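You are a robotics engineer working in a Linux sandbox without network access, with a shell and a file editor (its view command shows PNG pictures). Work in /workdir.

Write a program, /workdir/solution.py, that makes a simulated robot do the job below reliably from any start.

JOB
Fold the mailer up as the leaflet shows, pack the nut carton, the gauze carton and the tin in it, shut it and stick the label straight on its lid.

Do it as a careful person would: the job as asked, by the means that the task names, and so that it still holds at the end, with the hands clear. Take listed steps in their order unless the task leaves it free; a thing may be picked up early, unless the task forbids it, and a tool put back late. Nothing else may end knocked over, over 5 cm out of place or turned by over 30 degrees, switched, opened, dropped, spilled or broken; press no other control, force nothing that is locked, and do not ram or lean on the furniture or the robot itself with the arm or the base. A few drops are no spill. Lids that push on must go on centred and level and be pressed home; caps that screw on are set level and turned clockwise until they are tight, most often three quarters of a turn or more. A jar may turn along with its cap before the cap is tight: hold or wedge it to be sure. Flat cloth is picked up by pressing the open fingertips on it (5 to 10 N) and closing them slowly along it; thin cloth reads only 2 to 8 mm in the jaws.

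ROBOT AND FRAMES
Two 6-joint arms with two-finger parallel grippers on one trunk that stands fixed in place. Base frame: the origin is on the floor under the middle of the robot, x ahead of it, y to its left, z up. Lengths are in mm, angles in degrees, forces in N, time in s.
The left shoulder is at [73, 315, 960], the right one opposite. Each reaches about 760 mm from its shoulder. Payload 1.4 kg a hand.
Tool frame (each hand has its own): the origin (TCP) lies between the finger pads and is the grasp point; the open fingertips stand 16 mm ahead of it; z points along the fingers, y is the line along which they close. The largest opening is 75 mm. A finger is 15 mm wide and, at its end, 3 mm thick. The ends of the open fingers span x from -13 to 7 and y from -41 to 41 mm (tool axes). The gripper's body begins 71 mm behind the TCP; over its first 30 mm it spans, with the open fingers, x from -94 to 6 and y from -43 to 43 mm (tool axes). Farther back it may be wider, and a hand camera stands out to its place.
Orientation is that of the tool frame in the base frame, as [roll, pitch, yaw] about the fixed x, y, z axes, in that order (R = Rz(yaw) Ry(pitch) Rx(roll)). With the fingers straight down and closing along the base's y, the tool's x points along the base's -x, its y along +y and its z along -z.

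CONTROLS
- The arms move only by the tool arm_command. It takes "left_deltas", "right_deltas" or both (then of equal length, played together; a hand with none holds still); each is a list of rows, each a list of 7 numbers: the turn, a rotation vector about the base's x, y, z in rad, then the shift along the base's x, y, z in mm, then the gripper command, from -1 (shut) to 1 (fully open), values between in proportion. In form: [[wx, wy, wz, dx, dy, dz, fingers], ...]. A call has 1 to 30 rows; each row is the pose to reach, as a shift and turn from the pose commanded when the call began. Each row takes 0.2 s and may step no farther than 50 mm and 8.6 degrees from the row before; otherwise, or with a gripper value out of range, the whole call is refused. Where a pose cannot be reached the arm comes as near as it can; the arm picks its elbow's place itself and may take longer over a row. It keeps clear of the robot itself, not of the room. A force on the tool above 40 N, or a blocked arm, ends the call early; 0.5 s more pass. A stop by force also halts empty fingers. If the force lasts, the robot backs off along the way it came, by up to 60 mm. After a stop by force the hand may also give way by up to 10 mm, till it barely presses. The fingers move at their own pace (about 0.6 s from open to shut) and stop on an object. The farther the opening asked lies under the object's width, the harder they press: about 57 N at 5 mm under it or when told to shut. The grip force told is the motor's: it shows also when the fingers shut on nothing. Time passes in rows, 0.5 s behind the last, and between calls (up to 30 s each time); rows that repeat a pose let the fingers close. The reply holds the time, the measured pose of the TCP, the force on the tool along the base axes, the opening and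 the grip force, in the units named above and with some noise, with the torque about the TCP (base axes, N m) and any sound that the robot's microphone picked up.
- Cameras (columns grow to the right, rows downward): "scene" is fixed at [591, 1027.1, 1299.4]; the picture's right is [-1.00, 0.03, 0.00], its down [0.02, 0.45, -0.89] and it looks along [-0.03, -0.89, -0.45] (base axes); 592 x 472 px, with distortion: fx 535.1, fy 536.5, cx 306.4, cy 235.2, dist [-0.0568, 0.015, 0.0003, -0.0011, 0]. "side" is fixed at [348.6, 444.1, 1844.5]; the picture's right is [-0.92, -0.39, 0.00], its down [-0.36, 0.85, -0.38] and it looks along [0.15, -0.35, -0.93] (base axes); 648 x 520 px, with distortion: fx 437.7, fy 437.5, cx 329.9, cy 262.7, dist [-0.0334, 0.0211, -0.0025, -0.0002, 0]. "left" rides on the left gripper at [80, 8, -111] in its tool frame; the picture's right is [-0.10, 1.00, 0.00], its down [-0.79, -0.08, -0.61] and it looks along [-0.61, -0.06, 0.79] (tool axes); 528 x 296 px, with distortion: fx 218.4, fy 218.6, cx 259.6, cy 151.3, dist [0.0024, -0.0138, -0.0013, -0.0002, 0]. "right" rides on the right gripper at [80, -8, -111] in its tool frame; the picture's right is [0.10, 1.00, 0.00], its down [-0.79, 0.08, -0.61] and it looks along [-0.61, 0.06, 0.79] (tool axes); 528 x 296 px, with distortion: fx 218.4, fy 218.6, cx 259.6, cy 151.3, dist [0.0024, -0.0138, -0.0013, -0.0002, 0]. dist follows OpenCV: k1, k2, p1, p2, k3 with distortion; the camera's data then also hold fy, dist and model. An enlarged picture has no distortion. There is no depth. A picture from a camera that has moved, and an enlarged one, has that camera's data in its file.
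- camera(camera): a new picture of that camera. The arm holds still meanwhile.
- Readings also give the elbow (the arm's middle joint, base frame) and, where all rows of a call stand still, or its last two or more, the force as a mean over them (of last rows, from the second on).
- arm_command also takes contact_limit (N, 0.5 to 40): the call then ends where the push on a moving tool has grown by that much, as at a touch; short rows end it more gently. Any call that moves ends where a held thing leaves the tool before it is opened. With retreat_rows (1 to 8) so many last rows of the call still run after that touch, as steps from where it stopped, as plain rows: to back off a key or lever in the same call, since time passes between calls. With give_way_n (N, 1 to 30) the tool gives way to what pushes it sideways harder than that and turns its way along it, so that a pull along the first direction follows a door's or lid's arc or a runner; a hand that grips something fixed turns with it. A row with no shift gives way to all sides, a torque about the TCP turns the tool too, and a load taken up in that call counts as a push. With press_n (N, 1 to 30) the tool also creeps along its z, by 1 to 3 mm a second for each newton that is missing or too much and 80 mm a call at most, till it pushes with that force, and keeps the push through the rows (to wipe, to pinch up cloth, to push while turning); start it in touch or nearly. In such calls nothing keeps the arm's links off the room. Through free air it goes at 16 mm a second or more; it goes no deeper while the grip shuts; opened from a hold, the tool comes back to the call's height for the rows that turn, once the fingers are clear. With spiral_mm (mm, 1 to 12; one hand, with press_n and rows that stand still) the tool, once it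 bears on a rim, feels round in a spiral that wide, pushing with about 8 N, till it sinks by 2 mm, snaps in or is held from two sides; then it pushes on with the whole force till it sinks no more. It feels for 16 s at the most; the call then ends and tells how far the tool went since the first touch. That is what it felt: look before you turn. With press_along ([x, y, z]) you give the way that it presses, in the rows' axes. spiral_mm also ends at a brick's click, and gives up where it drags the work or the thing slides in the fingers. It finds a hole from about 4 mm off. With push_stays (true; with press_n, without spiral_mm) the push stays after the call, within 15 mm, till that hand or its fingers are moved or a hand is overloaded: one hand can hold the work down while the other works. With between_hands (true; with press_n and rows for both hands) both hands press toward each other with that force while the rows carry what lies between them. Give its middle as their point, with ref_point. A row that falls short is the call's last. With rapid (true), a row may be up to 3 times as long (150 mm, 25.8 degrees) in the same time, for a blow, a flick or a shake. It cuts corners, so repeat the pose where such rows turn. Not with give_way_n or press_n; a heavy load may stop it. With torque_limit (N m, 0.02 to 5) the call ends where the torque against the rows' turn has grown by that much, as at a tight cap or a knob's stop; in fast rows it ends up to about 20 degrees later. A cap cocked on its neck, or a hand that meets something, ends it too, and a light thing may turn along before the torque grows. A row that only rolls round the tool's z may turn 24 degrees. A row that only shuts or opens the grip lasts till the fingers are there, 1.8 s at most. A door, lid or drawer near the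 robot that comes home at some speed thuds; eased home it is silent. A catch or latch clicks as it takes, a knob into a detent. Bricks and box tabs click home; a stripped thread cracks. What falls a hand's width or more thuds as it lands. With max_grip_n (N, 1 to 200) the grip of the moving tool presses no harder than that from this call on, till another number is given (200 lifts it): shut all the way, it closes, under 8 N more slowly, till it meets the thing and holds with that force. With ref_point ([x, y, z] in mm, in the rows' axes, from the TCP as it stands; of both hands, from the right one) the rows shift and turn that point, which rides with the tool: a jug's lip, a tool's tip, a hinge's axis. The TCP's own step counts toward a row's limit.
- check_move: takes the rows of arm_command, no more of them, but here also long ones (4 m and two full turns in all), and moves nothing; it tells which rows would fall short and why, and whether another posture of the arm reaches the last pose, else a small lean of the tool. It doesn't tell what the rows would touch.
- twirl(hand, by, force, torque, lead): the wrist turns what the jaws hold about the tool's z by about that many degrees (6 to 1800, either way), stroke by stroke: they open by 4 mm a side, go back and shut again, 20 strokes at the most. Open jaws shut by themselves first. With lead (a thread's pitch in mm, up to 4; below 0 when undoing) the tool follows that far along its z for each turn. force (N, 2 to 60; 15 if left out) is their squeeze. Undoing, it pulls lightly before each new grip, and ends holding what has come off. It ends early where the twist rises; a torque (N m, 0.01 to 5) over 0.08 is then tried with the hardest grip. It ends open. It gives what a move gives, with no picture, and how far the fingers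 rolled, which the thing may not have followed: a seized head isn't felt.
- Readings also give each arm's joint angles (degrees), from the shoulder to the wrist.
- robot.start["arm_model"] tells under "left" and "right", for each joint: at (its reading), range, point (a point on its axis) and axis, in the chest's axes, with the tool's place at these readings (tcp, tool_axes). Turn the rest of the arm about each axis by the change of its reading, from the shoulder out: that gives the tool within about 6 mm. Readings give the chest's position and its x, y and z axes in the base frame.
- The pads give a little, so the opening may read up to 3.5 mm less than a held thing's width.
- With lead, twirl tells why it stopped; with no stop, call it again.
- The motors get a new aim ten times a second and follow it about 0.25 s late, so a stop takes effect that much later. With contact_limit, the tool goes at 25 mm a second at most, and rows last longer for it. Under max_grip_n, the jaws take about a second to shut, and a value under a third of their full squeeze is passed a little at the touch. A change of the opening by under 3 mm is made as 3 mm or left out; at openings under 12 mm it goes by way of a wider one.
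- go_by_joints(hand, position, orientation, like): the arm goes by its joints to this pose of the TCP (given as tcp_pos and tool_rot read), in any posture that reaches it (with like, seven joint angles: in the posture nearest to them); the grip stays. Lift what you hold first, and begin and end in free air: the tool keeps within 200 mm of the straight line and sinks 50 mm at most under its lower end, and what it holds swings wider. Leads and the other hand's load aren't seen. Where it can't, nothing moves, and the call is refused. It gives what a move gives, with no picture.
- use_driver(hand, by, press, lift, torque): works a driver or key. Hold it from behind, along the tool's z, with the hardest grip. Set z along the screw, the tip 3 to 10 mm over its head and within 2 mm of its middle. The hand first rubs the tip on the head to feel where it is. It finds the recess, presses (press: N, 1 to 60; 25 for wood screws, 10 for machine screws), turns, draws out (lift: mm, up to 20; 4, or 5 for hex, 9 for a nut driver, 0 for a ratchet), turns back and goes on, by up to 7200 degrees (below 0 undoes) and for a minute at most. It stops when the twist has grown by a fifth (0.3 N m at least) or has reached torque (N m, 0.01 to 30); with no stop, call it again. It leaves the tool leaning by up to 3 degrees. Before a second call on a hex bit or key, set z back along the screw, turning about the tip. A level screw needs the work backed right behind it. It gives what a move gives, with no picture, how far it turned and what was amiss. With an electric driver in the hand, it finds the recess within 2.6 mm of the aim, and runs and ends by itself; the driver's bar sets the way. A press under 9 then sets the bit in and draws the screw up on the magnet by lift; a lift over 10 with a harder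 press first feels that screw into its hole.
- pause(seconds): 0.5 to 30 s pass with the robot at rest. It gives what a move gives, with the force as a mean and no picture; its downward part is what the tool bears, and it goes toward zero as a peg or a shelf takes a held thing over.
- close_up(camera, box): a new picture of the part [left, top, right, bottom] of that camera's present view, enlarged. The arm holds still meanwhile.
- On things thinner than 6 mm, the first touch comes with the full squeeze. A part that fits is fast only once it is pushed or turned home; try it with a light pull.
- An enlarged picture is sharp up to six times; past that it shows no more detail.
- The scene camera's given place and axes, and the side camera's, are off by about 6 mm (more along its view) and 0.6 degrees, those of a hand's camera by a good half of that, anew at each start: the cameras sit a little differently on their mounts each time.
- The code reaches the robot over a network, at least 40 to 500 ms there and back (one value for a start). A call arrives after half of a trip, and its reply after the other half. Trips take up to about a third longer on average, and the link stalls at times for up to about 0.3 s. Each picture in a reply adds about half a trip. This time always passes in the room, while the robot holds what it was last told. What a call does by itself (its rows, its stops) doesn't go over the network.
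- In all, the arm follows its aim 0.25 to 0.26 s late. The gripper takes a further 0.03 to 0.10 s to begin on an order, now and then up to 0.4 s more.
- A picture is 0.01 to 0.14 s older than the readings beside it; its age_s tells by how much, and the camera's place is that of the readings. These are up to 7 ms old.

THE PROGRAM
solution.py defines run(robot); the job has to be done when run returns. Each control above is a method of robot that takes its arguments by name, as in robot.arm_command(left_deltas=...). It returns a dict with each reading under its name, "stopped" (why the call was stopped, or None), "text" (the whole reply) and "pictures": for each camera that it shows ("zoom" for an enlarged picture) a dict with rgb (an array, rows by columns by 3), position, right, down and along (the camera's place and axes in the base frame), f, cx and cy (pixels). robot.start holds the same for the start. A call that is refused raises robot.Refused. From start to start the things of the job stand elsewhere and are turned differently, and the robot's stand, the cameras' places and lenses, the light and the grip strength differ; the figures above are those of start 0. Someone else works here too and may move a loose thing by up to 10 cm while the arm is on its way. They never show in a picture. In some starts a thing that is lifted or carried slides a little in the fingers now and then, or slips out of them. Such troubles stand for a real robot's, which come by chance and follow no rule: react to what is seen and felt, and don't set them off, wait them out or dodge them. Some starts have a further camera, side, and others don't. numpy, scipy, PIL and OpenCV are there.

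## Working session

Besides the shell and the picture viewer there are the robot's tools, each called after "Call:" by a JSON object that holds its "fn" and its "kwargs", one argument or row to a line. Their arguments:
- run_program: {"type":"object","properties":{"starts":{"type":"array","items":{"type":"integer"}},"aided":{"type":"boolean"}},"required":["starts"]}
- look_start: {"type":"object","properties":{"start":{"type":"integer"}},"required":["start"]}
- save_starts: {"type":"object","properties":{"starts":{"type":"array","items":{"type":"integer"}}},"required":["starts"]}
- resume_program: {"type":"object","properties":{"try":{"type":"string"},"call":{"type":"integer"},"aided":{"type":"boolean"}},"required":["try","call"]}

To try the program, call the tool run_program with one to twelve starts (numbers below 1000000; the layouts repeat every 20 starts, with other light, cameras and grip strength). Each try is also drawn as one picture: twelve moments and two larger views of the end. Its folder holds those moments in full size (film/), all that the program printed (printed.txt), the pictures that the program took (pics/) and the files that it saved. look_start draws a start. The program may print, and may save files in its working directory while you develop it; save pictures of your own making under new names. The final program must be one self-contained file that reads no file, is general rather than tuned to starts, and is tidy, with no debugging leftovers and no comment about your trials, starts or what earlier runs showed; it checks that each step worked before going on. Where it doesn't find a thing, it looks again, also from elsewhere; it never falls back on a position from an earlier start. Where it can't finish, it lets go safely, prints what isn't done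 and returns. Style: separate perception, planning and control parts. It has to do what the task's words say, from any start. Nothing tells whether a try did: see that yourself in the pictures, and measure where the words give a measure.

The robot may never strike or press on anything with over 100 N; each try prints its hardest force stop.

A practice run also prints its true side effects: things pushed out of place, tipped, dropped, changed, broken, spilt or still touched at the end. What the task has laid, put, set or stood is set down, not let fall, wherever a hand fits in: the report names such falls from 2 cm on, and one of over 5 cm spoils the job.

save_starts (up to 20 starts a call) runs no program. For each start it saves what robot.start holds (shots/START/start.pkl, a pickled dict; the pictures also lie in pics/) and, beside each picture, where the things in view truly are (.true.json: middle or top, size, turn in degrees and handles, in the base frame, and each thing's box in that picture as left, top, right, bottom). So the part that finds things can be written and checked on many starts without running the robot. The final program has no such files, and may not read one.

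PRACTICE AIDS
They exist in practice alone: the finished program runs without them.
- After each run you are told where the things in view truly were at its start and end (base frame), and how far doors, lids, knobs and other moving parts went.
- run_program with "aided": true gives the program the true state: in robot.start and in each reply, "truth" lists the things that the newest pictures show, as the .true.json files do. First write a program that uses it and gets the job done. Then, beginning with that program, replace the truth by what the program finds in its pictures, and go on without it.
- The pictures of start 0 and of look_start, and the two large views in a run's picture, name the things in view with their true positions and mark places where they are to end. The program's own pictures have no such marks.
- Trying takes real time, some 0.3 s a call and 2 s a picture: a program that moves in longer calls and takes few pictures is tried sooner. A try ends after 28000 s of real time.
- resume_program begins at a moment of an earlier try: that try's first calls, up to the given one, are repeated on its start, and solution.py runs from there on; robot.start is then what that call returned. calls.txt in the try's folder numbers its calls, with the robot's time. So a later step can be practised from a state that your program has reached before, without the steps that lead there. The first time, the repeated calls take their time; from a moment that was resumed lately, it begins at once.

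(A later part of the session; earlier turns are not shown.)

Call:
{"fn": "run_program", "kwargs": {
  "starts": [126,132,133,134,135,136,137,138,139,140,141,142],
  "aided": true
}}

```text
start 126: the program ran to its end; ended at 1768 s after 719 calls; force stops 0; side effects: none; picture: runs/098_start126/film.png
truly, at the start (base frame, mm): mailer middle [453.0, -60.0, 741.0], turned -71.0 degrees; nut carton middle [453.0, 258.0, 758.0], turned 80.0 degrees; mailer inside top [456.0, -59.0, 743.0], turned -71.0 degrees; gauze carton middle [379.0, 271.0, 758.0], turned 80.0 degrees; tin middle [302.0, 285.0, 758.0], turned 80.0 degrees; label middle [483.0, -370.0, 815.0], turned -104.0 degrees; mailer left inner wall middle [388.0, 130.0, 741.0], turned to 0.0 degrees (shut 90.0, open 0.0); mailer left wall top middle [400.0, 94.0, 741.0], turned to 0.0 degrees (shut 90.0, open 0.0); order parts board middle [379.0, 271.0, 745.0], turned 80.0 degrees; mailer left front ear middle [334.0, 15.0, 741.0], turned to -0.0 degrees (shut 90.0, open 0.0); mailer left outer wall middle [413.0, 57.0, 741.0], turned to -0.0 degrees (shut 90.0, open 0.0); label feeder middle [523.0, -380.0, 777.0], turned -104.0 degrees; mailer left back ear middle [501.0, 71.0, 741.0], turned to 0.0 degrees (shut 90.0, open 0.0); mailer front wall middle [368.0, -89.0, 741.0], turned to 0.0 degrees (shut 90.0, open 0.0); mailer right front ear middle [404.0, -192.0, 741.0], turned to -0.0 degrees (shut 90.0, open 0.0); mailer left lid wing middle [587.0, 94.0, 741.0], turned to 0.0 degrees (shut 90.0, open 0.0)
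truly, at the end (base frame, mm): mailer middle [410.0, 5.0, 741.0], turned -78.0 degrees; nut carton middle [402.0, 36.0, 751.0], turned -169.0 degrees; mailer inside top [414.0, 6.0, 743.0], turned -78.0 degrees; gauze carton middle [444.0, -19.0, 751.0], turned 102.0 degrees; tin middle [398.0, -28.0, 751.0], turned 33.0 degrees; label middle [415.0, -12.0, 812.0], turned -78.0 degrees; mailer lid middle [410.0, 5.0, 810.0], turned to 91.5 degrees (shut 90.0, open 0.0); mailer left wall top middle [392.0, 88.0, 813.0], turned to 79.7 degrees (shut 90.0, open 0.0); mailer left lid wing middle [396.0, 81.0, 784.0], turned to 89.2 degrees (shut 90.0, open 0.0); mailer left inner wall middle [393.0, 85.0, 779.0], turned to 99.6 degrees (shut 90.0, open 0.0); mailer left outer wall middle [391.0, 92.0, 777.0], turned to 89.7 degrees (shut 90.0, open 0.0); mailer left back ear middle [421.0, 95.0, 775.0], turned to 89.5 degrees (shut 90.0, open 0.0); mailer left front ear middle [362.0, 82.0, 776.0], turned to 89.5 degrees (shut 90.0, open 0.0); mailer back wall middle [462.0, 16.0, 777.0], turned to 91.1 degrees (shut 90.0, open 0.0); mailer right wall top middle [427.0, -78.0, 813.0], turned to 83.7 degrees (shut 90.0, open 0.0); mailer tuck flap middle [359.0, -6.0, 776.0], turned to 88.2 degrees (shut 90.0, open 0.0)
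truly, parts that move: mailer left inner wall turns from 90 (shut) to 0 (open) degrees: 0 at the start, -0.2 to 110.7 on the way, 99.6 at the end; mailer left wall top turns from 90 (shut) to 0 (open) degrees: 0 at the start, 0 to 95.9 on the way, 79.7 at the end; mailer left front ear turns from 90 (shut) to 0 (open) degrees: -0 at the start, -14.7 to 150.4 on the way, 89.5 at the end; mailer left outer wall turns from 90 (shut) to 0 (open) degrees: -0 at the start, -0 to 90.3 on the way, 89.7 at the end; mailer left back ear turns from 90 (shut) to 0 (open) degrees: 0 at the start, -1.3 to 154.7 on the way, 89.5 at the end; mailer front wall turns from 90 (shut) to 0 (open) degrees: 0 at the start, 0 to 142.2 on the way, 89.3 at the end; mailer right front ear turns from 90 (shut) to 0 (open) degrees: -0 at the start, -14.7 to 147.6 on the way, 89.5 at the end; mailer left lid wing turns from 90 (shut) to 0 (open) degrees: 0 at the start, 0 to 146.4 on the way, 89.2 at the end

start 132: the program ran to its end; ended at 1790 s after 716 calls; force stops 0; side effects: none; picture: runs/098_start132/film.png
truly, at the start (base frame, mm): mailer middle [471.0, -101.0, 741.0], turned -122.0 degrees; nut carton middle [610.0, 220.0, 758.0], turned 42.0 degrees; mailer inside top [474.0, -103.0, 743.0], turned -122.0 degrees; gauze carton middle [561.0, 276.0, 758.0], turned 42.0 degrees; tin middle [509.0, 334.0, 758.0], turned 42.0 degrees; label middle [538.0, -446.0, 815.0], turned -94.0 degrees; label feeder middle [578.0, -449.0, 777.0], turned -94.0 degrees; mailer right inner wall middle [364.0, -271.0, 741.0], turned to 0.0 degrees (shut 90.0, open 0.0); mailer right wall top middle [384.0, -239.0, 741.0], turned to 0.0 degrees (shut 90.0, open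 0.0); mailer right back ear middle [487.0, -240.0, 741.0], turned to 0.0 degrees (shut 90.0, open 0.0); mailer right outer wall middle [405.0, -206.0, 741.0], turned to -0.0 degrees (shut 90.0, open 0.0); mailer right lid wing middle [566.0, -282.0, 741.0], turned to 0.0 degrees (shut 90.0, open 0.0); order parts board middle [561.0, 276.0, 745.0], turned 42.0 degrees; mailer right front ear middle [338.0, -146.0, 741.0], turned to -0.0 degrees (shut 90.0, open 0.0)
truly, at the end (base frame, mm): mailer middle [392.0, 14.0, 741.0], turned -78.0 degrees; nut carton middle [384.0, 45.0, 751.0], turned 11.0 degrees; mailer inside top [396.0, 15.0, 743.0], turned -78.0 degrees; gauze carton middle [426.0, -4.0, 751.0], turned 103.0 degrees; tin middle [379.0, -16.0, 751.0], turned 53.0 degrees; label middle [399.0, -2.0, 813.0], turned -78.0 degrees; mailer lid middle [392.0, 14.0, 810.0], turned to 91.5 degrees (shut 90.0, open 0.0); mailer left wall top middle [375.0, 97.0, 813.0], turned to 90.1 degrees (shut 90.0, open 0.0); mailer left lid wing middle [378.0, 90.0, 784.0], turned to 89.2 degrees (shut 90.0, open 0.0); mailer front wall middle [339.0, 3.0, 777.0], turned to 89.3 degrees (shut 90.0, open 0.0); mailer tuck flap middle [342.0, 3.0, 776.0], turned to 88.2 degrees (shut 90.0, open 0.0); mailer right wall top middle [409.0, -70.0, 813.0], turned to 83.1 degrees (shut 90.0, open 0.0); mailer left inner wall middle [376.0, 94.0, 778.0], turned to 89.3 degrees (shut 90.0, open 0.0); mailer left front ear middle [345.0, 91.0, 776.0], turned to 89.5 degrees (shut 90.0, open 0.0); mailer left outer wall middle [374.0, 101.0, 777.0], turned to 89.6 degrees (shut 90.0, open 0.0); mailer back wall middle [444.0, 25.0, 777.0], turned to 91.0 degrees (shut 90.0, open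 0.0)
truly, parts that move: mailer right inner wall turns from 90 (shut) to 0 (open) degrees: 0 at the start, -3.5 to 99.6 on the way, 96.3 at the end; mailer right wall top turns from 90 (shut) to 0 (open) degrees: 0 at the start, -2.1 to 99.2 on the way, 83.1 at the end; mailer right back ear turns from 90 (shut) to 0 (open) degrees: 0 at the start, -5.1 to 146.4 on the way, 89.5 at the end; mailer right outer wall turns from 90 (shut) to 0 (open) degrees: -0 at the start, -0 to 90.3 on the way, 89.7 at the end; mailer right lid wing turns from 90 (shut) to 0 (open) degrees: 0 at the start, 0 to 146.9 on the way, 89.2 at the end; mailer right front ear turns from 90 (shut) to 0 (open) degrees: -0 at the start, -24 to 147.5 on the way, 89.5 at the end; mailer front wall turns from 90 (shut) to 0 (open) degrees: 0 at the start, 0 to 145.3 on the way, 89.3 at the end; mailer left front ear turns from 90 (shut) to 0 (open) degrees: -0 at the start, -24 to 148.2 on the way, 89.5 at the end

start 133: the program ran to its end; ended at 1862 s after 752 calls; force stops 0; side effects: none; picture: runs/098_start133/film.png
truly, at the start (base frame, mm): mailer middle [458.0, 24.0, 741.0], turned -61.0 degrees; nut carton middle [506.0, 436.0, 758.0], turned 112.0 degrees; mailer inside top [462.0, 26.0, 743.0], turned -61.0 degrees; gauze carton middle [437.0, 408.0, 758.0], turned 112.0 degrees; tin middle [364.0, 379.0, 758.0], turned 112.0 degrees; label middle [426.0, -349.0, 815.0], turned -91.0 degrees; label feeder middle [466.0, -350.0, 777.0], turned -91.0 degrees; order parts board middle [437.0, 408.0, 745.0], turned 112.0 degrees; mailer right front ear middle [433.0, -114.0, 741.0], turned to -0.0 degrees (shut 90.0, open 0.0); mailer right inner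 wall middle [555.0, -152.0, 741.0], turned to 0.0 degrees (shut 90.0, open 0.0); mailer left inner wall middle [362.0, 200.0, 741.0], turned to 0.0 degrees (shut 90.0, open 0.0); mailer right wall top middle [536.0, -119.0, 741.0], turned to 0.0 degrees (shut 90.0, open 0.0); mailer right outer wall middle [518.0, -85.0, 741.0], turned to -0.0 degrees (shut 90.0, open 0.0); mailer front wall middle [380.0, -19.0, 741.0], turned to 0.0 degrees (shut 90.0, open 0.0)
truly, at the end (base frame, mm): mailer middle [396.0, 5.0, 741.0], turned -80.0 degrees; nut carton middle [394.0, 37.0, 751.0], turned 11.0 degrees; mailer inside top [400.0, 5.0, 743.0], turned -80.0 degrees; gauze carton middle [429.0, -18.0, 751.0], turned 100.0 degrees; tin middle [379.0, -27.0, 751.0], turned 124.0 degrees; label middle [397.0, -12.0, 812.0], turned -82.0 degrees; mailer left wall top middle [381.0, 88.0, 813.0], turned to 80.4 degrees (shut 90.0, open 0.0); mailer lid middle [396.0, 5.0, 810.0], turned to 91.5 degrees (shut 90.0, open 0.0); mailer left lid wing middle [384.0, 81.0, 784.0], turned to 89.2 degrees (shut 90.0, open 0.0); mailer left inner wall middle [381.0, 85.0, 779.0], turned to 99.0 degrees (shut 90.0, open 0.0); mailer left outer wall middle [380.0, 92.0, 777.0], turned to 89.7 degrees (shut 90.0, open 0.0); mailer left front ear middle [351.0, 83.0, 776.0], turned to 89.5 degrees (shut 90.0, open 0.0); mailer left back ear middle [409.0, 94.0, 775.0], turned to 89.5 degrees (shut 90.0, open 0.0); mailer back wall middle [448.0, 14.0, 777.0], turned to 91.1 degrees (shut 90.0, open 0.0); mailer tuck flap middle [345.0, -5.0, 776.0], turned to 88.2 degrees (shut 90.0, open 0.0); mailer front wall middle [342.0, -5.0, 777.0], turned to 89.3 degrees (shut 90.0, open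 0.0)
truly, parts that move: mailer right front ear turns from 90 (shut) to 0 (open) degrees: -0 at the start, -26.1 to 141.9 on the way, 89.5 at the end; mailer right inner wall turns from 90 (shut) to 0 (open) degrees: 0 at the start, -2.9 to 104.5 on the way, 97.2 at the end; mailer left inner wall turns from 90 (shut) to 0 (open) degrees: 0 at the start, -0.9 to 111.3 on the way, 99 at the end; mailer right wall top turns from 90 (shut) to 0 (open) degrees: 0 at the start, -2 to 97.8 on the way, 82.2 at the end; mailer right outer wall turns from 90 (shut) to 0 (open) degrees: -0 at the start, -0 to 90.4 on the way, 89.7 at the end; mailer front wall turns from 90 (shut) to 0 (open) degrees: 0 at the start, 0 to 146 on the way, 89.3 at the end; mailer left front ear turns from 90 (shut) to 0 (open) degrees: -0 at the start, -26.1 to 148.5 on the way, 89.5 at the end; mailer left wall top turns from 90 (shut) to 0 (open) degrees: 0 at the start, 0 to 98.2 on the way, 80.4 at the end

start 134: the program ran to its end; ended at 1643 s after 735 calls; force stops 0; side effects: none; picture: runs/098_start134/film.png
truly, at the start (base frame, mm): mailer middle [462.0, -72.0, 741.0], turned -140.0 degrees; nut carton middle [371.0, 340.0, 758.0], turned -70.0 degrees; mailer inside top [465.0, -75.0, 743.0], turned -140.0 degrees; gauze carton middle [441.0, 366.0, 758.0], turned -70.0 degrees; tin middle [514.0, 393.0, 758.0], turned -70.0 degrees; label middle [442.0, -372.0, 815.0], turned -105.0 degrees; label feeder middle [482.0, -383.0, 777.0], turned -105.0 degrees; mailer right inner wall middle [308.0, -201.0, 741.0], turned to 0.0 degrees (shut 90.0, open 0.0); mailer right wall top middle [338.0, -177.0, 741.0], turned to 0.0 degrees (shut 90.0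, open 0.0); mailer right lid wing middle [497.0, -274.0, 741.0], turned to 0.0 degrees (shut 90.0, open 0.0); mailer right back ear middle [436.0, -209.0, 741.0], turned to 0.0 degrees (shut 90.0, open 0.0); order parts board middle [441.0, 366.0, 745.0], turned -70.0 degrees; mailer right outer wall middle [367.0, -152.0, 741.0], turned to -0.0 degrees (shut 90.0, open 0.0); mailer right front ear middle [322.0, -75.0, 741.0], turned to -0.0 degrees (shut 90.0, open 0.0); mailer lid middle [576.0, -208.0, 741.0], turned to -0.0 degrees (shut 90.0, open 0.0); mailer back wall middle [520.0, -141.0, 741.0], turned to -0.0 degrees (shut 90.0, open 0.0)
truly, at the end (base frame, mm): mailer middle [401.0, 10.0, 741.0], turned -78.0 degrees; nut carton middle [394.0, 40.0, 751.0], turned 12.0 degrees; mailer inside top [405.0, 11.0, 743.0], turned -78.0 degrees; gauze carton middle [432.0, -11.0, 751.0], turned -78.0 degrees; tin middle [387.0, -23.0, 751.0], turned -58.0 degrees; label middle [401.0, -5.0, 812.0], turned -78.0 degrees; mailer left wall top middle [383.0, 93.0, 813.0], turned to 83.7 degrees (shut 90.0, open 0.0); mailer lid middle [401.0, 10.0, 810.0], turned to 91.5 degrees (shut 90.0, open 0.0); mailer left lid wing middle [386.0, 86.0, 784.0], turned to 89.2 degrees (shut 90.0, open 0.0); mailer left inner wall middle [384.0, 90.0, 778.0], turned to 95.7 degrees (shut 90.0, open 0.0); mailer left outer wall middle [382.0, 97.0, 777.0], turned to 89.6 degrees (shut 90.0, open 0.0); mailer left front ear middle [353.0, 87.0, 776.0], turned to 89.5 degrees (shut 90.0, open 0.0); mailer left back ear middle [411.0, 99.0, 775.0], turned to 89.5 degrees (shut 90.0, open 0.0); mailer back wall middle [453.0, 21.0, 777.0], turned to 91.1 degrees (shut 90.0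, open 0.0); mailer tuck flap middle [351.0, -1.0, 776.0], turned to 88.2 degrees (shut 90.0, open 0.0); mailer front wall middle [348.0, -2.0, 777.0], turned to 89.3 degrees (shut 90.0, open 0.0)
truly, parts that move: mailer right inner wall turns from 90 (shut) to 0 (open) degrees: 0 at the start, -4.7 to 109.9 on the way, 96 at the end; mailer right wall top turns from 90 (shut) to 0 (open) degrees: 0 at the start, -3.2 to 99.7 on the way, 83.5 at the end; mailer right lid wing turns from 90 (shut) to 0 (open) degrees: 0 at the start, 0 to 144.8 on the way, 89 at the end; mailer right back ear turns from 90 (shut) to 0 (open) degrees: 0 at the start, -4.4 to 148.6 on the way, 89.5 at the end; mailer right outer wall turns from 90 (shut) to 0 (open) degrees: -0 at the start, -0 to 90.4 on the way, 89.7 at the end; mailer right front ear turns from 90 (shut) to 0 (open) degrees: -0 at the start, -19.8 to 148.5 on the way, 89.5 at the end; mailer lid turns from 90 (shut) to 0 (open) degrees: -0 at the start, -7.4 to 91.5 on the way, 91.5 at the end; mailer back wall turns from 90 (shut) to 0 (open) degrees: -0 at the start, -0 to 91.1 on the way, 91.1 at the end

start 135: the program ran to its end; ended at 1732 s after 738 calls; force stops 0; side effects: none; picture: runs/098_start135/film.png
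truly, at the start (base frame, mm): mailer middle [458.0, 84.0, 741.0], turned -129.0 degrees; nut carton middle [396.0, 379.0, 758.0], turned -70.0 degrees; mailer inside top [461.0, 81.0, 743.0], turned -129.0 degrees; gauze carton middle [467.0, 404.0, 758.0], turned -70.0 degrees; tin middle [540.0, 431.0, 758.0], turned -70.0 degrees; label middle [460.0, -288.0, 815.0], turned -68.0 degrees; mailer right inner wall middle [330.0, -72.0, 741.0], turned to 0.0 degrees (shut 90.0, open 0.0); mailer right wall top middle [355.0, -42.0, 741.0], turned to 0.0 degrees (shut 90.0, open 0.0); mailer right front ear middle [321.0, 56.0, 741.0], turned to -0.0 degrees (shut 90.0, open 0.0); mailer right outer wall middle [379.0, -12.0, 741.0], turned to -0.0 degrees (shut 90.0, open 0.0); mailer right back ear middle [457.0, -56.0, 741.0], turned to 0.0 degrees (shut 90.0, open 0.0); mailer front wall middle [389.0, 140.0, 741.0], turned to 0.0 degrees (shut 90.0, open 0.0); mailer back wall middle [527.0, 27.0, 741.0], turned to -0.0 degrees (shut 90.0, open 0.0); mailer right lid wing middle [529.0, -108.0, 741.0], turned to 0.0 degrees (shut 90.0, open 0.0); order parts board middle [467.0, 404.0, 745.0], turned -70.0 degrees; label feeder middle [498.0, -273.0, 777.0], turned -68.0 degrees
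truly, at the end (base frame, mm): mailer middle [404.0, 8.0, 741.0], turned -80.0 degrees; nut carton middle [398.0, 37.0, 751.0], turned 10.0 degrees; mailer inside top [408.0, 9.0, 743.0], turned -80.0 degrees; gauze carton middle [439.0, -15.0, 751.0], turned -79.0 degrees; tin middle [393.0, -24.0, 751.0], turned -67.0 degrees; label middle [408.0, -11.0, 812.0], turned -80.0 degrees; mailer lid middle [405.0, 8.0, 810.0], turned to 91.5 degrees (shut 90.0, open 0.0); mailer left wall top middle [390.0, 92.0, 813.0], turned to 81.3 degrees (shut 90.0, open 0.0); mailer left lid wing middle [393.0, 85.0, 784.0], turned to 89.2 degrees (shut 90.0, open 0.0); mailer front wall middle [351.0, -1.0, 777.0], turned to 89.3 degrees (shut 90.0, open 0.0); mailer tuck flap middle [354.0, -1.0, 776.0], turned to 88.2 degrees (shut 90.0, open 0.0); mailer right wall top middle [419.0, -76.0, 813.0], turned to 83.1 degrees (shut 90.0, open 0.0); mailer left inner wall middle [390.0, 88.0, 779.0], turned to 98.0 degrees (shut 90.0, open 0.0); mailer left front ear middle [360.0, 87.0, 776.0], turned to 89.5 degrees (shut 90.0, open 0.0); mailer left outer wall middle [389.0, 95.0, 777.0], turned to 89.7 degrees (shut 90.0, open 0.0); mailer back wall middle [457.0, 18.0, 777.0], turned to 91.1 degrees (shut 90.0, open 0.0)
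truly, parts that move: mailer right inner wall turns from 90 (shut) to 0 (open) degrees: 0 at the start, -4.9 to 99.2 on the way, 96.3 at the end; mailer right wall top turns from 90 (shut) to 0 (open) degrees: 0 at the start, -3.4 to 99.7 on the way, 83.1 at the end; mailer right front ear turns from 90 (shut) to 0 (open) degrees: -0 at the start, -23 to 149 on the way, 89.5 at the end; mailer right outer wall turns from 90 (shut) to 0 (open) degrees: -0 at the start, -0 to 90.3 on the way, 89.7 at the end; mailer right back ear turns from 90 (shut) to 0 (open) degrees: 0 at the start, -5.8 to 150.3 on the way, 89.5 at the end; mailer front wall turns from 90 (shut) to 0 (open) degrees: 0 at the start, -0.7 to 144.9 on the way, 89.3 at the end; mailer back wall turns from 90 (shut) to 0 (open) degrees: -0 at the start, -0 to 91.1 on the way, 91.1 at the end; mailer right lid wing turns from 90 (shut) to 0 (open) degrees: 0 at the start, 0 to 145.5 on the way, 89.2 at the end

start 136: the program ran to its end; ended at 1693 s after 732 calls; force stops 0; side effects: none; picture: runs/098_start136/film.png
truly, at the start (base frame, mm): mailer middle [486.0, 11.0, 741.0], turned -138.0 degrees; nut carton middle [409.0, 307.0, 758.0], turned -18.0 degrees; mailer inside top [488.0, 8.0, 743.0], turned -138.0 degrees; gauze carton middle [432.0, 378.0, 758.0], turned -18.0 degrees; tin middle [456.0, 452.0, 758.0], turned -18.0 degrees; label middle [506.0, -354.0, 815.0], turned -57.0 degrees; label feeder middle [540.0, -332.0, 777.0], turned -57.0 degrees; mailer right inner wall middle [335.0, -123.0, 741.0], turned to 0.0 degrees (shut 90.0, open 0.0); order parts board middle [432.0, 378.0, 745.0], turned -18.0 degrees; mailer right wall top middle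 [364.0, -97.0, 741.0], turned to 0.0 degrees (shut 90.0, open 0.0); mailer right lid wing middle [526.0, -190.0, 741.0], turned to 0.0 degrees (shut 90.0, open 0.0); mailer right back ear middle [463.0, -128.0, 741.0], turned to 0.0 degrees (shut 90.0, open 0.0); mailer right outer wall middle [393.0, -72.0, 741.0], turned to -0.0 degrees (shut 90.0, open 0.0)
truly, at the end (base frame, mm): mailer middle [401.0, 7.0, 741.0], turned -80.0 degrees; nut carton middle [395.0, 39.0, 751.0], turned 10.0 degrees; mailer inside top [405.0, 8.0, 743.0], turned -80.0 degrees; gauze carton middle [435.0, -15.0, 751.0], turned -77.0 degrees; tin middle [388.0, -25.0, 751.0], turned -7.0 degrees; label middle [407.0, -11.0, 812.0], turned -80.0 degrees; mailer left wall top middle [386.0, 91.0, 813.0], turned to 81.8 degrees (shut 90.0, open 0.0); mailer lid middle [402.0, 7.0, 810.0], turned to 91.5 degrees (shut 90.0, open 0.0); mailer left lid wing middle [389.0, 83.0, 784.0], turned to 89.2 degrees (shut 90.0, open 0.0); mailer left inner wall middle [387.0, 87.0, 779.0], turned to 97.6 degrees (shut 90.0, open 0.0); mailer left outer wall middle [385.0, 94.0, 777.0], turned to 89.7 degrees (shut 90.0, open 0.0); mailer left front ear middle [356.0, 85.0, 776.0], turned to 89.5 degrees (shut 90.0, open 0.0); mailer left back ear middle [415.0, 96.0, 775.0], turned to 89.5 degrees (shut 90.0, open 0.0); mailer tuck flap middle [351.0, -3.0, 776.0], turned to 88.1 degrees (shut 90.0, open 0.0); mailer front wall middle [348.0, -3.0, 777.0], turned to 89.3 degrees (shut 90.0, open 0.0); mailer back wall middle [454.0, 17.0, 777.0], turned to 91.0 degrees (shut 90.0, open 0.0)
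truly, parts that move: mailer right inner wall turns from 90 (shut) to 0 (open) degrees: 0 at the start, -3.4 to 104.4 on the way, 98.3 at the end; mailer right wall top turns from 90 (shut) to 0 (open) degrees: 0 at the start, -2.1 to 99 on the way, 81 at the end; mailer right lid wing turns from 90 (shut) to 0 (open) degrees: 0 at the start, 0 to 146.9 on the way, 89.2 at the end; mailer right back ear turns from 90 (shut) to 0 (open) degrees: 0 at the start, -4.9 to 155.7 on the way, 89.5 at the end; mailer right outer wall turns from 90 (shut) to 0 (open) degrees: -0 at the start, -0 to 90.3 on the way, 89.7 at the end; mailer right front ear turns from 90 (shut) to 0 (open) degrees: -0 at the start, -25.5 to 145.7 on the way, 89.5 at the end; mailer front wall turns from 90 (shut) to 0 (open) degrees: 0 at the start, -1.9 to 145.8 on the way, 89.3 at the end; mailer back wall turns from 90 (shut) to 0 (open) degrees: -0 at the start, -0 to 91.1 on the way, 91 at the end

start 137: the program ran to its end; ended at 1752 s after 761 calls; force stops 0; side effects: none; picture: runs/098_start137/film.png
truly, at the start (base frame, mm): mailer middle [423.0, -54.0, 741.0], turned -67.0 degrees; nut carton middle [573.0, 408.0, 758.0], turned -170.0 degrees; mailer inside top [427.0, -53.0, 743.0], turned -67.0 degrees; gauze carton middle [586.0, 334.0, 758.0], turned -170.0 degrees; tin middle [599.0, 257.0, 758.0], turned -170.0 degrees; label middle [451.0, -392.0, 815.0], turned -128.0 degrees; mailer front wall middle [341.0, -90.0, 741.0], turned to 0.0 degrees (shut 90.0, open 0.0); mailer left front ear middle [299.0, 11.0, 741.0], turned to -0.0 degrees (shut 90.0, open 0.0); mailer right front ear middle [386.0, -189.0, 741.0], turned to -0.0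 degrees (shut 90.0, open 0.0); mailer left outer wall middle [374.0, 60.0, 741.0], turned to -0.0 degrees (shut 90.0, open 0.0); mailer right outer wall middle [472.0, -168.0, 741.0], turned to -0.0 degrees (shut 90.0, open 0.0); mailer left wall top middle [358.0, 95.0, 741.0], turned to 0.0 degrees (shut 90.0, open 0.0); mailer back wall middle [505.0, -18.0, 741.0], turned to -0.0 degrees (shut 90.0, open 0.0); mailer right wall top middle [488.0, -204.0, 741.0], turned to 0.0 degrees (shut 90.0, open 0.0); mailer left inner wall middle [343.0, 130.0, 741.0], turned to 0.0 degrees (shut 90.0, open 0.0); mailer left back ear middle [460.0, 81.0, 741.0], turned to 0.0 degrees (shut 90.0, open 0.0)
truly, at the end (base frame, mm): mailer middle [408.0, 8.0, 741.0], turned -77.0 degrees; nut carton middle [402.0, 41.0, 751.0], turned -166.0 degrees; mailer inside top [412.0, 9.0, 743.0], turned -77.0 degrees; gauze carton middle [440.0, -12.0, 751.0], turned -76.0 degrees; tin middle [395.0, -22.0, 751.0], turned -157.0 degrees; label middle [413.0, -7.0, 812.0], turned -78.0 degrees; mailer left wall top middle [389.0, 91.0, 813.0], turned to 80.7 degrees (shut 90.0, open 0.0); mailer lid middle [408.0, 8.0, 810.0], turned to 91.5 degrees (shut 90.0, open 0.0); mailer left lid wing middle [392.0, 84.0, 784.0], turned to 89.2 degrees (shut 90.0, open 0.0); mailer left inner wall middle [389.0, 87.0, 779.0], turned to 98.6 degrees (shut 90.0, open 0.0); mailer left outer wall middle [388.0, 94.0, 777.0], turned to 89.7 degrees (shut 90.0, open 0.0); mailer left back ear middle [417.0, 97.0, 775.0], turned to 89.5 degrees (shut 90.0, open 0.0); mailer left front ear middle [359.0, 84.0, 776.0], turned to 89.5 degrees (shut 90.0, open 0.0); mailer back wall middle [460.0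, 20.0, 777.0], turned to 91.1 degrees (shut 90.0, open 0.0); mailer right wall top middle [428.0, -75.0, 813.0], turned to 83.4 degrees (shut 90.0, open 0.0); mailer tuck flap middle [358.0, -4.0, 776.0], turned to 88.2 degrees (shut 90.0, open 0.0)
truly, parts that move: mailer front wall turns from 90 (shut) to 0 (open) degrees: 0 at the start, 0 to 144.3 on the way, 89.3 at the end; mailer left front ear turns from 90 (shut) to 0 (open) degrees: -0 at the start, -21.2 to 150.3 on the way, 89.5 at the end; mailer right front ear turns from 90 (shut) to 0 (open) degrees: -0 at the start, -21.2 to 149.4 on the way, 89.5 at the end; mailer left outer wall turns from 90 (shut) to 0 (open) degrees: -0 at the start, -0 to 90.4 on the way, 89.7 at the end; mailer right outer wall turns from 90 (shut) to 0 (open) degrees: -0 at the start, -0 to 90.3 on the way, 89.6 at the end; mailer left wall top turns from 90 (shut) to 0 (open) degrees: 0 at the start, -0.2 to 98 on the way, 80.7 at the end; mailer back wall turns from 90 (shut) to 0 (open) degrees: -0 at the start, -0 to 91.1 on the way, 91.1 at the end; mailer right wall top turns from 90 (shut) to 0 (open) degrees: 0 at the start, -2.2 to 99.6 on the way, 83.4 at the end

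start 138: the program ran to its end; ended at 1770 s after 710 calls; force stops 0; side effects: none; picture: runs/098_start138/film.png
truly, at the start (base frame, mm): mailer middle [438.0, 23.0, 741.0], turned -60.0 degrees; nut carton middle [482.0, 367.0, 758.0], turned -87.0 degrees; mailer inside top [441.0, 25.0, 743.0], turned -60.0 degrees; gauze carton middle [557.0, 371.0, 758.0], turned -87.0 degrees; tin middle [635.0, 375.0, 758.0], turned -87.0 degrees; label middle [432.0, -306.0, 815.0], turned -127.0 degrees; mailer front wall middle [360.0, -22.0, 741.0], turned to 0.0 degrees (shut 90.0, open 0.0); mailer right front ear middle [416.0, -116.0, 741.0], turned to -0.0 degrees (shut 90.0, open 0.0); mailer left front ear middle [307.0, 73.0, 741.0], turned to -0.0 degrees (shut 90.0, open 0.0); mailer right outer wall middle [499.0, -85.0, 741.0], turned to -0.0 degrees (shut 90.0, open 0.0); mailer right wall top middle [519.0, -118.0, 741.0], turned to 0.0 degrees (shut 90.0, open 0.0); mailer right inner wall middle [538.0, -151.0, 741.0], turned to 0.0 degrees (shut 90.0, open 0.0); mailer left outer wall middle [376.0, 130.0, 741.0], turned to -0.0 degrees (shut 90.0, open 0.0); mailer back wall middle [515.0, 68.0, 741.0], turned to -0.0 degrees (shut 90.0, open 0.0); mailer right back ear middle [568.0, -28.0, 741.0], turned to 0.0 degrees (shut 90.0, open 0.0); label feeder middle [465.0, -331.0, 777.0], turned -127.0 degrees
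truly, at the end (base frame, mm): mailer middle [398.0, 8.0, 741.0], turned -81.0 degrees; nut carton middle [393.0, 39.0, 751.0], turned -171.0 degrees; gauze carton middle [432.0, -17.0, 751.0], turned -80.0 degrees; tin middle [386.0, -25.0, 751.0], turned -75.0 degrees; label middle [403.0, -7.0, 812.0], turned -81.0 degrees; mailer lid middle [399.0, 8.0, 810.0], turned to 91.5 degrees (shut 90.0, open 0.0); mailer left wall top middle [385.0, 92.0, 813.0], turned to 81.0 degrees (shut 90.0, open 0.0); mailer left lid wing middle [388.0, 84.0, 784.0], turned to 89.2 degrees (shut 90.0, open 0.0); mailer front wall middle [344.0, -1.0, 777.0], turned to 89.3 degrees (shut 90.0, open 0.0); mailer tuck flap middle [347.0, 0.0, 776.0], turned to 88.2 degrees (shut 90.0, open 0.0); mailer left inner wall middle [386.0, 88.0, 779.0], turned to 98.3 degrees (shut 90.0, open 0.0); mailer right wall top middle [411.0, -77.0, 813.0], turned to 82.5 degrees (shut 90.0, open 0.0); mailer left front ear middle [355.0, 87.0, 776.0], turned to 89.5 degrees (shut 90.0, open 0.0); mailer left outer wall middle [385.0, 95.0, 777.0], turned to 89.7 degrees (shut 90.0, open 0.0); mailer left back ear middle [414.0, 96.0, 775.0], turned to 89.5 degrees (shut 90.0, open 0.0); mailer back wall middle [451.0, 16.0, 777.0], turned to 91.1 degrees (shut 90.0, open 0.0)
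truly, parts that move: mailer front wall turns from 90 (shut) to 0 (open) degrees: 0 at the start, 0 to 145 on the way, 89.3 at the end; mailer right front ear turns from 90 (shut) to 0 (open) degrees: -0 at the start, -23.4 to 149.9 on the way, 89.5 at the end; mailer left front ear turns from 90 (shut) to 0 (open) degrees: -0 at the start, -23.4 to 156.6 on the way, 89.5 at the end; mailer right outer wall turns from 90 (shut) to 0 (open) degrees: -0 at the start, -0 to 90.3 on the way, 89.7 at the end; mailer right wall top turns from 90 (shut) to 0 (open) degrees: 0 at the start, -2.3 to 99.1 on the way, 82.5 at the end; mailer right inner wall turns from 90 (shut) to 0 (open) degrees: 0 at the start, -3.6 to 99.1 on the way, 96.9 at the end; mailer left outer wall turns from 90 (shut) to 0 (open) degrees: -0 at the start, -0 to 90.1 on the way, 89.7 at the end; mailer back wall turns from 90 (shut) to 0 (open) degrees: -0 at the start, -0 to 91.2 on the way, 91.1 at the end

start 139: the program ran to its end; ended at 1688 s after 699 calls; force stops 0; side effects: none; picture: runs/098_start139/film.png
truly, at the start (base frame, mm): mailer middle [398.0, 65.0, 741.0], turned -92.0 degrees; nut carton middle [451.0, 369.0, 758.0], turned 88.0 degrees; mailer inside top [402.0, 65.0, 743.0], turned -92.0 degrees; gauze carton middle [376.0, 371.0, 758.0], turned 88.0 degrees; tin middle [298.0, 374.0, 758.0], turned 88.0 degrees; label middle [437.0, -221.0, 815.0], turned -116.0 degrees; order parts board middle [376.0, 371.0, 745.0], turned 88.0 degrees; mailer left inner wall middle [404.0, 266.0, 741.0], turned to 0.0 degrees (shut 90.0, open 0.0); mailer left wall top middle [403.0, 228.0, 741.0], turned to 0.0 degrees (shut 90.0, open 0.0);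 mailer left front ear middle [313.0, 177.0, 741.0], turned to -0.0 degrees (shut 90.0, open 0.0); mailer left outer wall middle [402.0, 189.0, 741.0], turned to -0.0 degrees (shut 90.0, open 0.0); label feeder middle [473.0, -239.0, 777.0], turned -116.0 degrees; mailer left back ear middle [489.0, 171.0, 741.0], turned to 0.0 degrees (shut 90.0, open 0.0); mailer right inner wall middle [391.0, -136.0, 741.0], turned to 0.0 degrees (shut 90.0, open 0.0); mailer front wall middle [308.0, 68.0, 741.0], turned to 0.0 degrees (shut 90.0, open 0.0); mailer right wall top middle [392.0, -98.0, 741.0], turned to 0.0 degrees (shut 90.0, open 0.0)
truly, at the end (base frame, mm): mailer middle [404.0, 6.0, 741.0], turned -80.0 degrees; nut carton middle [397.0, 37.0, 751.0], turned -170.0 degrees; mailer inside top [408.0, 6.0, 743.0], turned -80.0 degrees; gauze carton middle [438.0, -16.0, 751.0], turned 100.0 degrees; label middle [408.0, -12.0, 812.0], turned -78.0 degrees; mailer left wall top middle [389.0, 90.0, 813.0], turned to 80.3 degrees (shut 90.0, open 0.0); mailer lid middle [404.0, 6.0, 810.0], turned to 91.4 degrees (shut 90.0, open 0.0); mailer left lid wing middle [392.0, 82.0, 784.0], turned to 89.2 degrees (shut 90.0, open 0.0); mailer left inner wall middle [389.0, 86.0, 779.0], turned to 99.1 degrees (shut 90.0, open 0.0); mailer left outer wall middle [388.0, 93.0, 777.0], turned to 89.7 degrees (shut 90.0, open 0.0); mailer left front ear middle [359.0, 84.0, 776.0], turned to 89.5 degrees (shut 90.0, open 0.0); mailer left back ear middle [418.0, 95.0, 775.0], turned to 89.5 degrees (shut 90.0, open 0.0); mailer back wall middle [456.0, 15.0, 777.0], turned to 91.1 degrees (shut 90.0, open 0.0); mailer right wall top middle [419.0, -78.0, 813.0], turned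 to 85.5 degrees (shut 90.0, open 0.0); mailer tuck flap middle [353.0, -3.0, 776.0], turned to 88.2 degrees (shut 90.0, open 0.0); mailer front wall middle [350.0, -4.0, 777.0], turned to 89.3 degrees (shut 90.0, open 0.0)
truly, parts that move: mailer left inner wall turns from 90 (shut) to 0 (open) degrees: 0 at the start, -1.4 to 110.5 on the way, 99.1 at the end; mailer left wall top turns from 90 (shut) to 0 (open) degrees: 0 at the start, -1.4 to 97.9 on the way, 80.3 at the end; mailer left front ear turns from 90 (shut) to 0 (open) degrees: -0 at the start, -22.7 to 147.1 on the way, 89.5 at the end; mailer left outer wall turns from 90 (shut) to 0 (open) degrees: -0 at the start, -0 to 90.2 on the way, 89.7 at the end; mailer left back ear turns from 90 (shut) to 0 (open) degrees: 0 at the start, -1.3 to 146.2 on the way, 89.5 at the end; mailer right inner wall turns from 90 (shut) to 0 (open) degrees: 0 at the start, -3 to 101.3 on the way, 93.9 at the end; mailer front wall turns from 90 (shut) to 0 (open) degrees: 0 at the start, 0 to 144.8 on the way, 89.3 at the end; mailer right wall top turns from 90 (shut) to 0 (open) degrees: 0 at the start, -1.7 to 98.5 on the way, 85.5 at the end

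start 140: the program ran to its end; ended at 1908 s after 788 calls; force stops 0; side effects: none; picture: runs/098_start140/film.png
truly, at the start (base frame, mm): mailer middle [549.0, 41.0, 741.0], turned 35.0 degrees; nut carton middle [437.0, 471.0, 758.0], turned -121.0 degrees; mailer inside top [546.0, 45.0, 743.0], turned 35.0 degrees; gauze carton middle [502.0, 432.0, 758.0], turned -121.0 degrees; tin middle [569.0, 392.0, 758.0], turned -121.0 degrees; label middle [517.0, -347.0, 815.0], turned -104.0 degrees; label feeder middle [557.0, -358.0, 777.0], turned -104.0 degrees; order parts board middle [502.0, 432.0, 745.0], turned -121.0 degrees; mailer left inner wall middle [384.0, -75.0, 741.0], turned to 0.0 degrees (shut 90.0, open 0.0); mailer tuck flap middle [398.0, 255.0, 741.0], turned to -0.0 degrees (shut 90.0, open 0.0); mailer left wall top middle [416.0, -53.0, 741.0], turned to 0.0 degrees (shut 90.0, open 0.0); mailer left front ear middle [510.0, -94.0, 741.0], turned to -0.0 degrees (shut 90.0, open 0.0); mailer left outer wall middle [447.0, -30.0, 741.0], turned to -0.0 degrees (shut 90.0, open 0.0)
truly, at the end (base frame, mm): mailer middle [399.0, 7.0, 741.0], turned -81.0 degrees; nut carton middle [393.0, 38.0, 751.0], turned -171.0 degrees; mailer inside top [403.0, 8.0, 743.0], turned -81.0 degrees; gauze carton middle [431.0, -15.0, 751.0], turned -81.0 degrees; tin middle [384.0, -24.0, 751.0], turned -110.0 degrees; label middle [404.0, -10.0, 812.0], turned -80.0 degrees; mailer lid middle [399.0, 7.0, 810.0], turned to 91.5 degrees (shut 90.0, open 0.0); mailer left wall top middle [385.0, 91.0, 813.0], turned to 80.0 degrees (shut 90.0, open 0.0); mailer left lid wing middle [388.0, 84.0, 784.0], turned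 to 89.2 degrees (shut 90.0, open 0.0); mailer left inner wall middle [386.0, 87.0, 779.0], turned to 99.3 degrees (shut 90.0, open 0.0); mailer left outer wall middle [385.0, 95.0, 777.0], turned to 89.7 degrees (shut 90.0, open 0.0); mailer left front ear middle [355.0, 86.0, 776.0], turned to 89.5 degrees (shut 90.0, open 0.0); mailer left back ear middle [414.0, 96.0, 775.0], turned to 89.5 degrees (shut 90.0, open 0.0); mailer right wall top middle [412.0, -77.0, 813.0], turned to 80.0 degrees (shut 90.0, open 0.0); mailer back wall middle [452.0, 16.0, 777.0], turned to 91.0 degrees (shut 90.0, open 0.0); mailer tuck flap middle [348.0, -1.0, 776.0], turned to 88.2 degrees (shut 90.0, open 0.0)
truly, parts that move: mailer left inner wall turns from 90 (shut) to 0 (open) degrees: 0 at the start, -0.8 to 111.1 on the way, 99.3 at the end; mailer tuck flap turns from 90 (shut) to 0 (open) degrees: -0 at the start, -1.7 to 125.5 on the way, 88.2 at the end; mailer left wall top turns from 90 (shut) to 0 (open) degrees: 0 at the start, 0 to 98.4 on the way, 80 at the end; mailer left front ear turns from 90 (shut) to 0 (open) degrees: -0 at the start, -20.9 to 151.5 on the way, 89.5 at the end; mailer left outer wall turns from 90 (shut) to 0 (open) degrees: -0 at the start, -0 to 90.3 on the way, 89.7 at the end; mailer left back ear turns from 90 (shut) to 0 (open) degrees: 0 at the start, -1.3 to 159.2 on the way, 89.5 at the end; mailer left lid wing turns from 90 (shut) to 0 (open) degrees: 0 at the start, 0 to 147.3 on the way, 89.2 at the end; mailer lid turns from 90 (shut) to 0 (open) degrees: -0 at the start, -4.3 to 91.5 on the way, 91.5 at the end

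start 141: the program ran to its end; ended at 1851 s after 688 calls; force stops 0; side effects: none; picture: runs/098_start141/film.png
truly, at the start (base frame, mm): mailer middle [404.0, -60.0, 741.0], turned -97.0 degrees; nut carton middle [609.0, 330.0, 758.0], turned 74.0 degrees; mailer inside top [408.0, -60.0, 743.0], turned -97.0 degrees; gauze carton middle [537.0, 351.0, 758.0], turned 74.0 degrees; tin middle [462.0, 372.0, 758.0], turned 74.0 degrees; label middle [484.0, -321.0, 815.0], turned -72.0 degrees; mailer front wall middle [315.0, -49.0, 741.0], turned to 0.0 degrees (shut 90.0, open 0.0); mailer right front ear middle [303.0, -157.0, 741.0], turned to -0.0 degrees (shut 90.0, open 0.0); mailer right outer wall middle [388.0, -183.0, 741.0], turned to -0.0 degrees (shut 90.0, open 0.0); mailer left front ear middle [330.0, 59.0, 741.0], turned to -0.0 degrees (shut 90.0, open 0.0); mailer right wall top middle [384.0, -221.0, 741.0], turned to 0.0 degrees (shut 90.0, open 0.0); mailer back wall middle [493.0, -71.0, 741.0], turned to -0.0 degrees (shut 90.0, open 0.0); mailer left outer wall middle [419.0, 63.0, 741.0], turned to -0.0 degrees (shut 90.0, open 0.0); mailer right back ear middle [478.0, -179.0, 741.0], turned to 0.0 degrees (shut 90.0, open 0.0); mailer right inner wall middle [379.0, -259.0, 741.0], turned to 0.0 degrees (shut 90.0, open 0.0); mailer left wall top middle [424.0, 102.0, 741.0], turned to 0.0 degrees (shut 90.0, open 0.0)
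truly, at the end (base frame, mm): mailer middle [394.0, 6.0, 741.0], turned -81.0 degrees; nut carton middle [389.0, 36.0, 751.0], turned 8.0 degrees; mailer inside top [398.0, 6.0, 743.0], turned -81.0 degrees; gauze carton middle [427.0, -16.0, 751.0], turned 99.0 degrees; tin middle [380.0, -24.0, 751.0], turned 84.0 degrees; label middle [400.0, -15.0, 812.0], turned -82.0 degrees; mailer left wall top middle [382.0, 90.0, 813.0], turned to 80.8 degrees (shut 90.0, open 0.0); mailer lid middle [395.0, 6.0, 810.0], turned to 91.4 degrees (shut 90.0, open 0.0); mailer left lid wing middle [385.0, 83.0, 784.0], turned to 89.2 degrees (shut 90.0, open 0.0); mailer left inner wall middle [382.0, 86.0, 779.0], turned to 98.6 degrees (shut 90.0, open 0.0); mailer left outer wall middle [381.0, 93.0, 777.0], turned to 89.7 degrees (shut 90.0, open 0.0); mailer left front ear middle [352.0, 85.0, 776.0], turned to 89.5 degrees (shut 90.0, open 0.0); mailer left back ear middle [411.0, 94.0, 775.0], turned to 89.5 degrees (shut 90.0, open 0.0); mailer tuck flap middle [344.0, -2.0, 776.0], turned to 88.2 degrees (shut 90.0, open 0.0); mailer front wall middle [341.0, -2.0, 777.0], turned to 89.3 degrees (shut 90.0, open 0.0); mailer back wall middle [447.0, 14.0, 777.0], turned to 91.1 degrees (shut 90.0, open 0.0)
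truly, parts that move: mailer front wall turns from 90 (shut) to 0 (open) degrees: 0 at the start, -0.6 to 145.9 on the way, 89.3 at the end; mailer right front ear turns from 90 (shut) to 0 (open) degrees: -0 at the start, -25.8 to 148.4 on the way, 89.5 at the end; mailer right outer wall turns from 90 (shut) to 0 (open) degrees: -0 at the start, -0 to 90.4 on the way, 89.6 at the end; mailer left front ear turns from 90 (shut) to 0 (open) degrees: -0 at the start, -25.8 to 149 on the way, 89.5 at the end; mailer right wall top turns from 90 (shut) to 0 (open) degrees: 0 at the start, -2.2 to 98.8 on the way, 84.8 at the end; mailer back wall turns from 90 (shut) to 0 (open) degrees: -0 at the start, -0 to 91.1 on the way, 91.1 at the end; mailer left outer wall turns from 90 (shut) to 0 (open) degrees: -0 at the start, -0 to 90.3 on the way, 89.7 at the end; mailer right back ear turns from 90 (shut) to 0 (open) degrees: 0 at the start, -5.1 to 155 on the way, 89.5 at the end

start 142: the program ran to its end; ended at 2019 s after 803 calls; force stops 0; side effects: none; picture: runs/098_start142/film.png
truly, at the start (base frame, mm): mailer middle [486.0, 130.0, 741.0], turned -148.0 degrees; nut carton middle [454.0, 446.0, 758.0], turned 98.0 degrees; mailer inside top [488.0, 127.0, 743.0], turned -148.0 degrees; gauze carton middle [380.0, 435.0, 758.0], turned 98.0 degrees; tin middle [302.0, 424.0, 758.0], turned 98.0 degrees; label middle [459.0, -263.0, 815.0], turned -83.0 degrees; mailer right inner wall middle [315.0, 24.0, 741.0], turned to 0.0 degrees (shut 90.0, open 0.0); mailer right wall top middle [347.0, 45.0, 741.0], turned to 0.0 degrees (shut 90.0, open 0.0); order parts board middle [380.0, 435.0, 745.0], turned 98.0 degrees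; mailer right outer wall middle [381.0, 65.0, 741.0], turned to -0.0 degrees (shut 90.0, open 0.0); mailer front wall middle [439.0, 206.0, 741.0], turned to 0.0 degrees (shut 90.0, open 0.0); mailer right front ear middle [347.0, 148.0, 741.0], turned to -0.0 degrees (shut 90.0, open 0.0); mailer right back ear middle [440.0, -2.0, 741.0], turned to 0.0 degrees (shut 90.0, open 0.0); mailer left front ear middle [532.0, 262.0, 741.0], turned to -0.0 degrees (shut 90.0, open 0.0); mailer right lid wing middle [491.0, -75.0, 741.0], turned to 0.0 degrees (shut 90.0, open 0.0); mailer back wall middle [533.0, 54.0, 741.0], turned to -0.0 degrees (shut 90.0, open 0.0)
truly, at the end (base frame, mm): mailer middle [405.0, 15.0, 741.0], turned -82.0 degrees; nut carton middle [402.0, 47.0, 751.0], turned 8.0 degrees; mailer inside top [409.0, 16.0, 743.0], turned -82.0 degrees; gauze carton middle [439.0, -7.0, 751.0], turned 98.0 degrees; tin middle [393.0, -13.0, 751.0], turned 62.0 degrees; label middle [405.0, -1.0, 812.0], turned -83.0 degrees; mailer lid middle [406.0, 15.0, 810.0], turned to 91.5 degrees (shut 90.0, open 0.0); mailer left wall top middle [394.0, 100.0, 813.0], turned to 81.1 degrees (shut 90.0, open 0.0); mailer left lid wing middle [397.0, 92.0, 784.0], turned to 89.2 degrees (shut 90.0, open 0.0); mailer left inner wall middle [394.0, 96.0, 779.0], turned to 98.2 degrees (shut 90.0, open 0.0); mailer left outer wall middle [393.0, 103.0, 777.0], turned to 89.7 degrees (shut 90.0, open 0.0); mailer right wall top middle [417.0, -69.0, 813.0], turned to 85.8 degrees (shut 90.0, open 0.0); mailer left front ear middle [364.0, 96.0, 776.0], turned to 89.5 degrees (shut 90.0, open 0.0); mailer tuck flap middle [355.0, 8.0, 776.0], turned to 88.1 degrees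 (shut 90.0, open 0.0); mailer front wall middle [352.0, 8.0, 777.0], turned to 89.3 degrees (shut 90.0, open 0.0); mailer left back ear middle [423.0, 104.0, 775.0], turned to 89.5 degrees (shut 90.0, open 0.0)
truly, parts that move: mailer right inner wall turns from 90 (shut) to 0 (open) degrees: 0 at the start, -4.4 to 110 on the way, 93.6 at the end; mailer right wall top turns from 90 (shut) to 0 (open) degrees: 0 at the start, -2.9 to 99.4 on the way, 85.8 at the end; mailer right outer wall turns from 90 (shut) to 0 (open) degrees: -0 at the start, -0 to 90.4 on the way, 89.6 at the end; mailer front wall turns from 90 (shut) to 0 (open) degrees: 0 at the start, 0 to 147 on the way, 89.3 at the end; mailer right front ear turns from 90 (shut) to 0 (open) degrees: -0 at the start, -27.9 to 147.8 on the way, 89.5 at the end; mailer right back ear turns from 90 (shut) to 0 (open) degrees: 0 at the start, -5.7 to 155.8 on the way, 89.5 at the end; mailer left front ear turns from 90 (shut) to 0 (open) degrees: -0 at the start, -27.9 to 150 on the way, 89.5 at the end; mailer right lid wing turns from 90 (shut) to 0 (open) degrees: 0 at the start, 0 to 145.1 on the way, 89.2 at the end
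```

```bash
cd /workdir && python3 tools/final.py; for d in runs/098_*; do echo "$d: $(grep -c '^look' $d/log.txt) looks; $(grep 'FAILED\|EXC' $d/log.txt | grep -v 'label has been' | sed 's/ *FAILED//' | cut -c1-70 | tr '\n' ';')"; done
```

```text
[]
2750 lines; longest 130 ; over 130: 0
runs/098_start126: 39 looks; 
runs/098_start132: 39 looks; 
runs/098_start133: 39 looks; 
runs/098_start134: 39 looks; 
runs/098_start135: 39 looks; 
runs/098_start136: 39 looks; 
runs/098_start137: 41 looks;  the mailer has been moved; the mailer has been moved;
runs/098_start138: 38 looks; 
runs/098_start139: 37 looks; 
runs/098_start140: 43 looks; 
runs/098_start141: 36 looks; 
runs/098_start142: 43 looks;  the mailer has been moved;
```

```bash
cd /workdir && grep 'things\|shows\|moved tin' runs/098_start139/log.txt | cut -c1-200; echo; grep -h 'moved mailer' runs/098_start137/log.txt runs/098_start142/log.txt | cut -c1-120 | head -20 | wc -l; grep -B3 -A3 'mailer has been' runs/098_start137/log.txt runs/098_start142/log.txt -h | cut -c1-140; cp solution.py tools/final_099.py; grep -c "trace\|DevJob" solution.py
```

```text
   shows gauze carton (array([27., 31.]), 0) 0.87
   shows tin (array([ 29. , -13.5]), 0) 0.76
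   shows nut carton (array([-32.,   0.]), 0) 1.08
   things [('gau', [25.0, 29.0, 11.0], 0), ('tin', [26.0, -18.0, 11.0], -46), ('nut', [-34.0, -1.0, 11.0], 89), ('lab', [402.0, 50.0, 75.0], -26)]
   shows peeled label (array([21.,  0.]), 2) 0.84
   things [('gau', [29.0, 28.0, 11.0], -1), ('tin', [31.0, -19.0, 11.0], -46), ('nut', [-30.0, -3.0, 11.0], 89), ('lab', [20.0, -1.0, 72.0], 1)]

5
   moved gauze carton [406.0, -16.0, 751.0] [434.0, -83.0, 751.0] -90.0 -93.0
   moved tin [360.0, -15.0, 751.0] [388.0, -80.0, 751.0] -171.0 -174.0
   near -0.06/107
   FAILED the mailer has been moved
look26 fit 0.60 9s [402. -54. -94.] | [-1. -1.] 0
   near 0.62/128
   moved mailer [409.0, -55.0, 741.0] [434.0, -123.0, 741.0] -94.0 -95.0
--
   moved gauze carton [434.0, -83.0, 751.0] [458.0, -152.0, 751.0] -93.0 -94.0
   moved tin [388.0, -80.0, 751.0] [412.0, -148.0, 751.0] -174.0 -175.0
   near -0.31/109
   FAILED the mailer has been moved
look27 fit 0.59 10s [ 426. -121.  -95.] | [-2.  1.] 0
   near 0.62/128
   near 0.59/85
--
   moved mailer [393.0, 146.0, 741.0] [418.0, 82.0, 741.0] -91.0 -94.0
   moved gauze carton [418.0, 121.0, 751.0] [441.0, 55.0, 751.0] 89.0 86.0
   near -0.01/99
   FAILED the mailer has been moved
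look26 fit 0.58 7s [408.  76. -95.] | [1. 0.] 0
   near 0.62/127
   near 0.62/74
0
```

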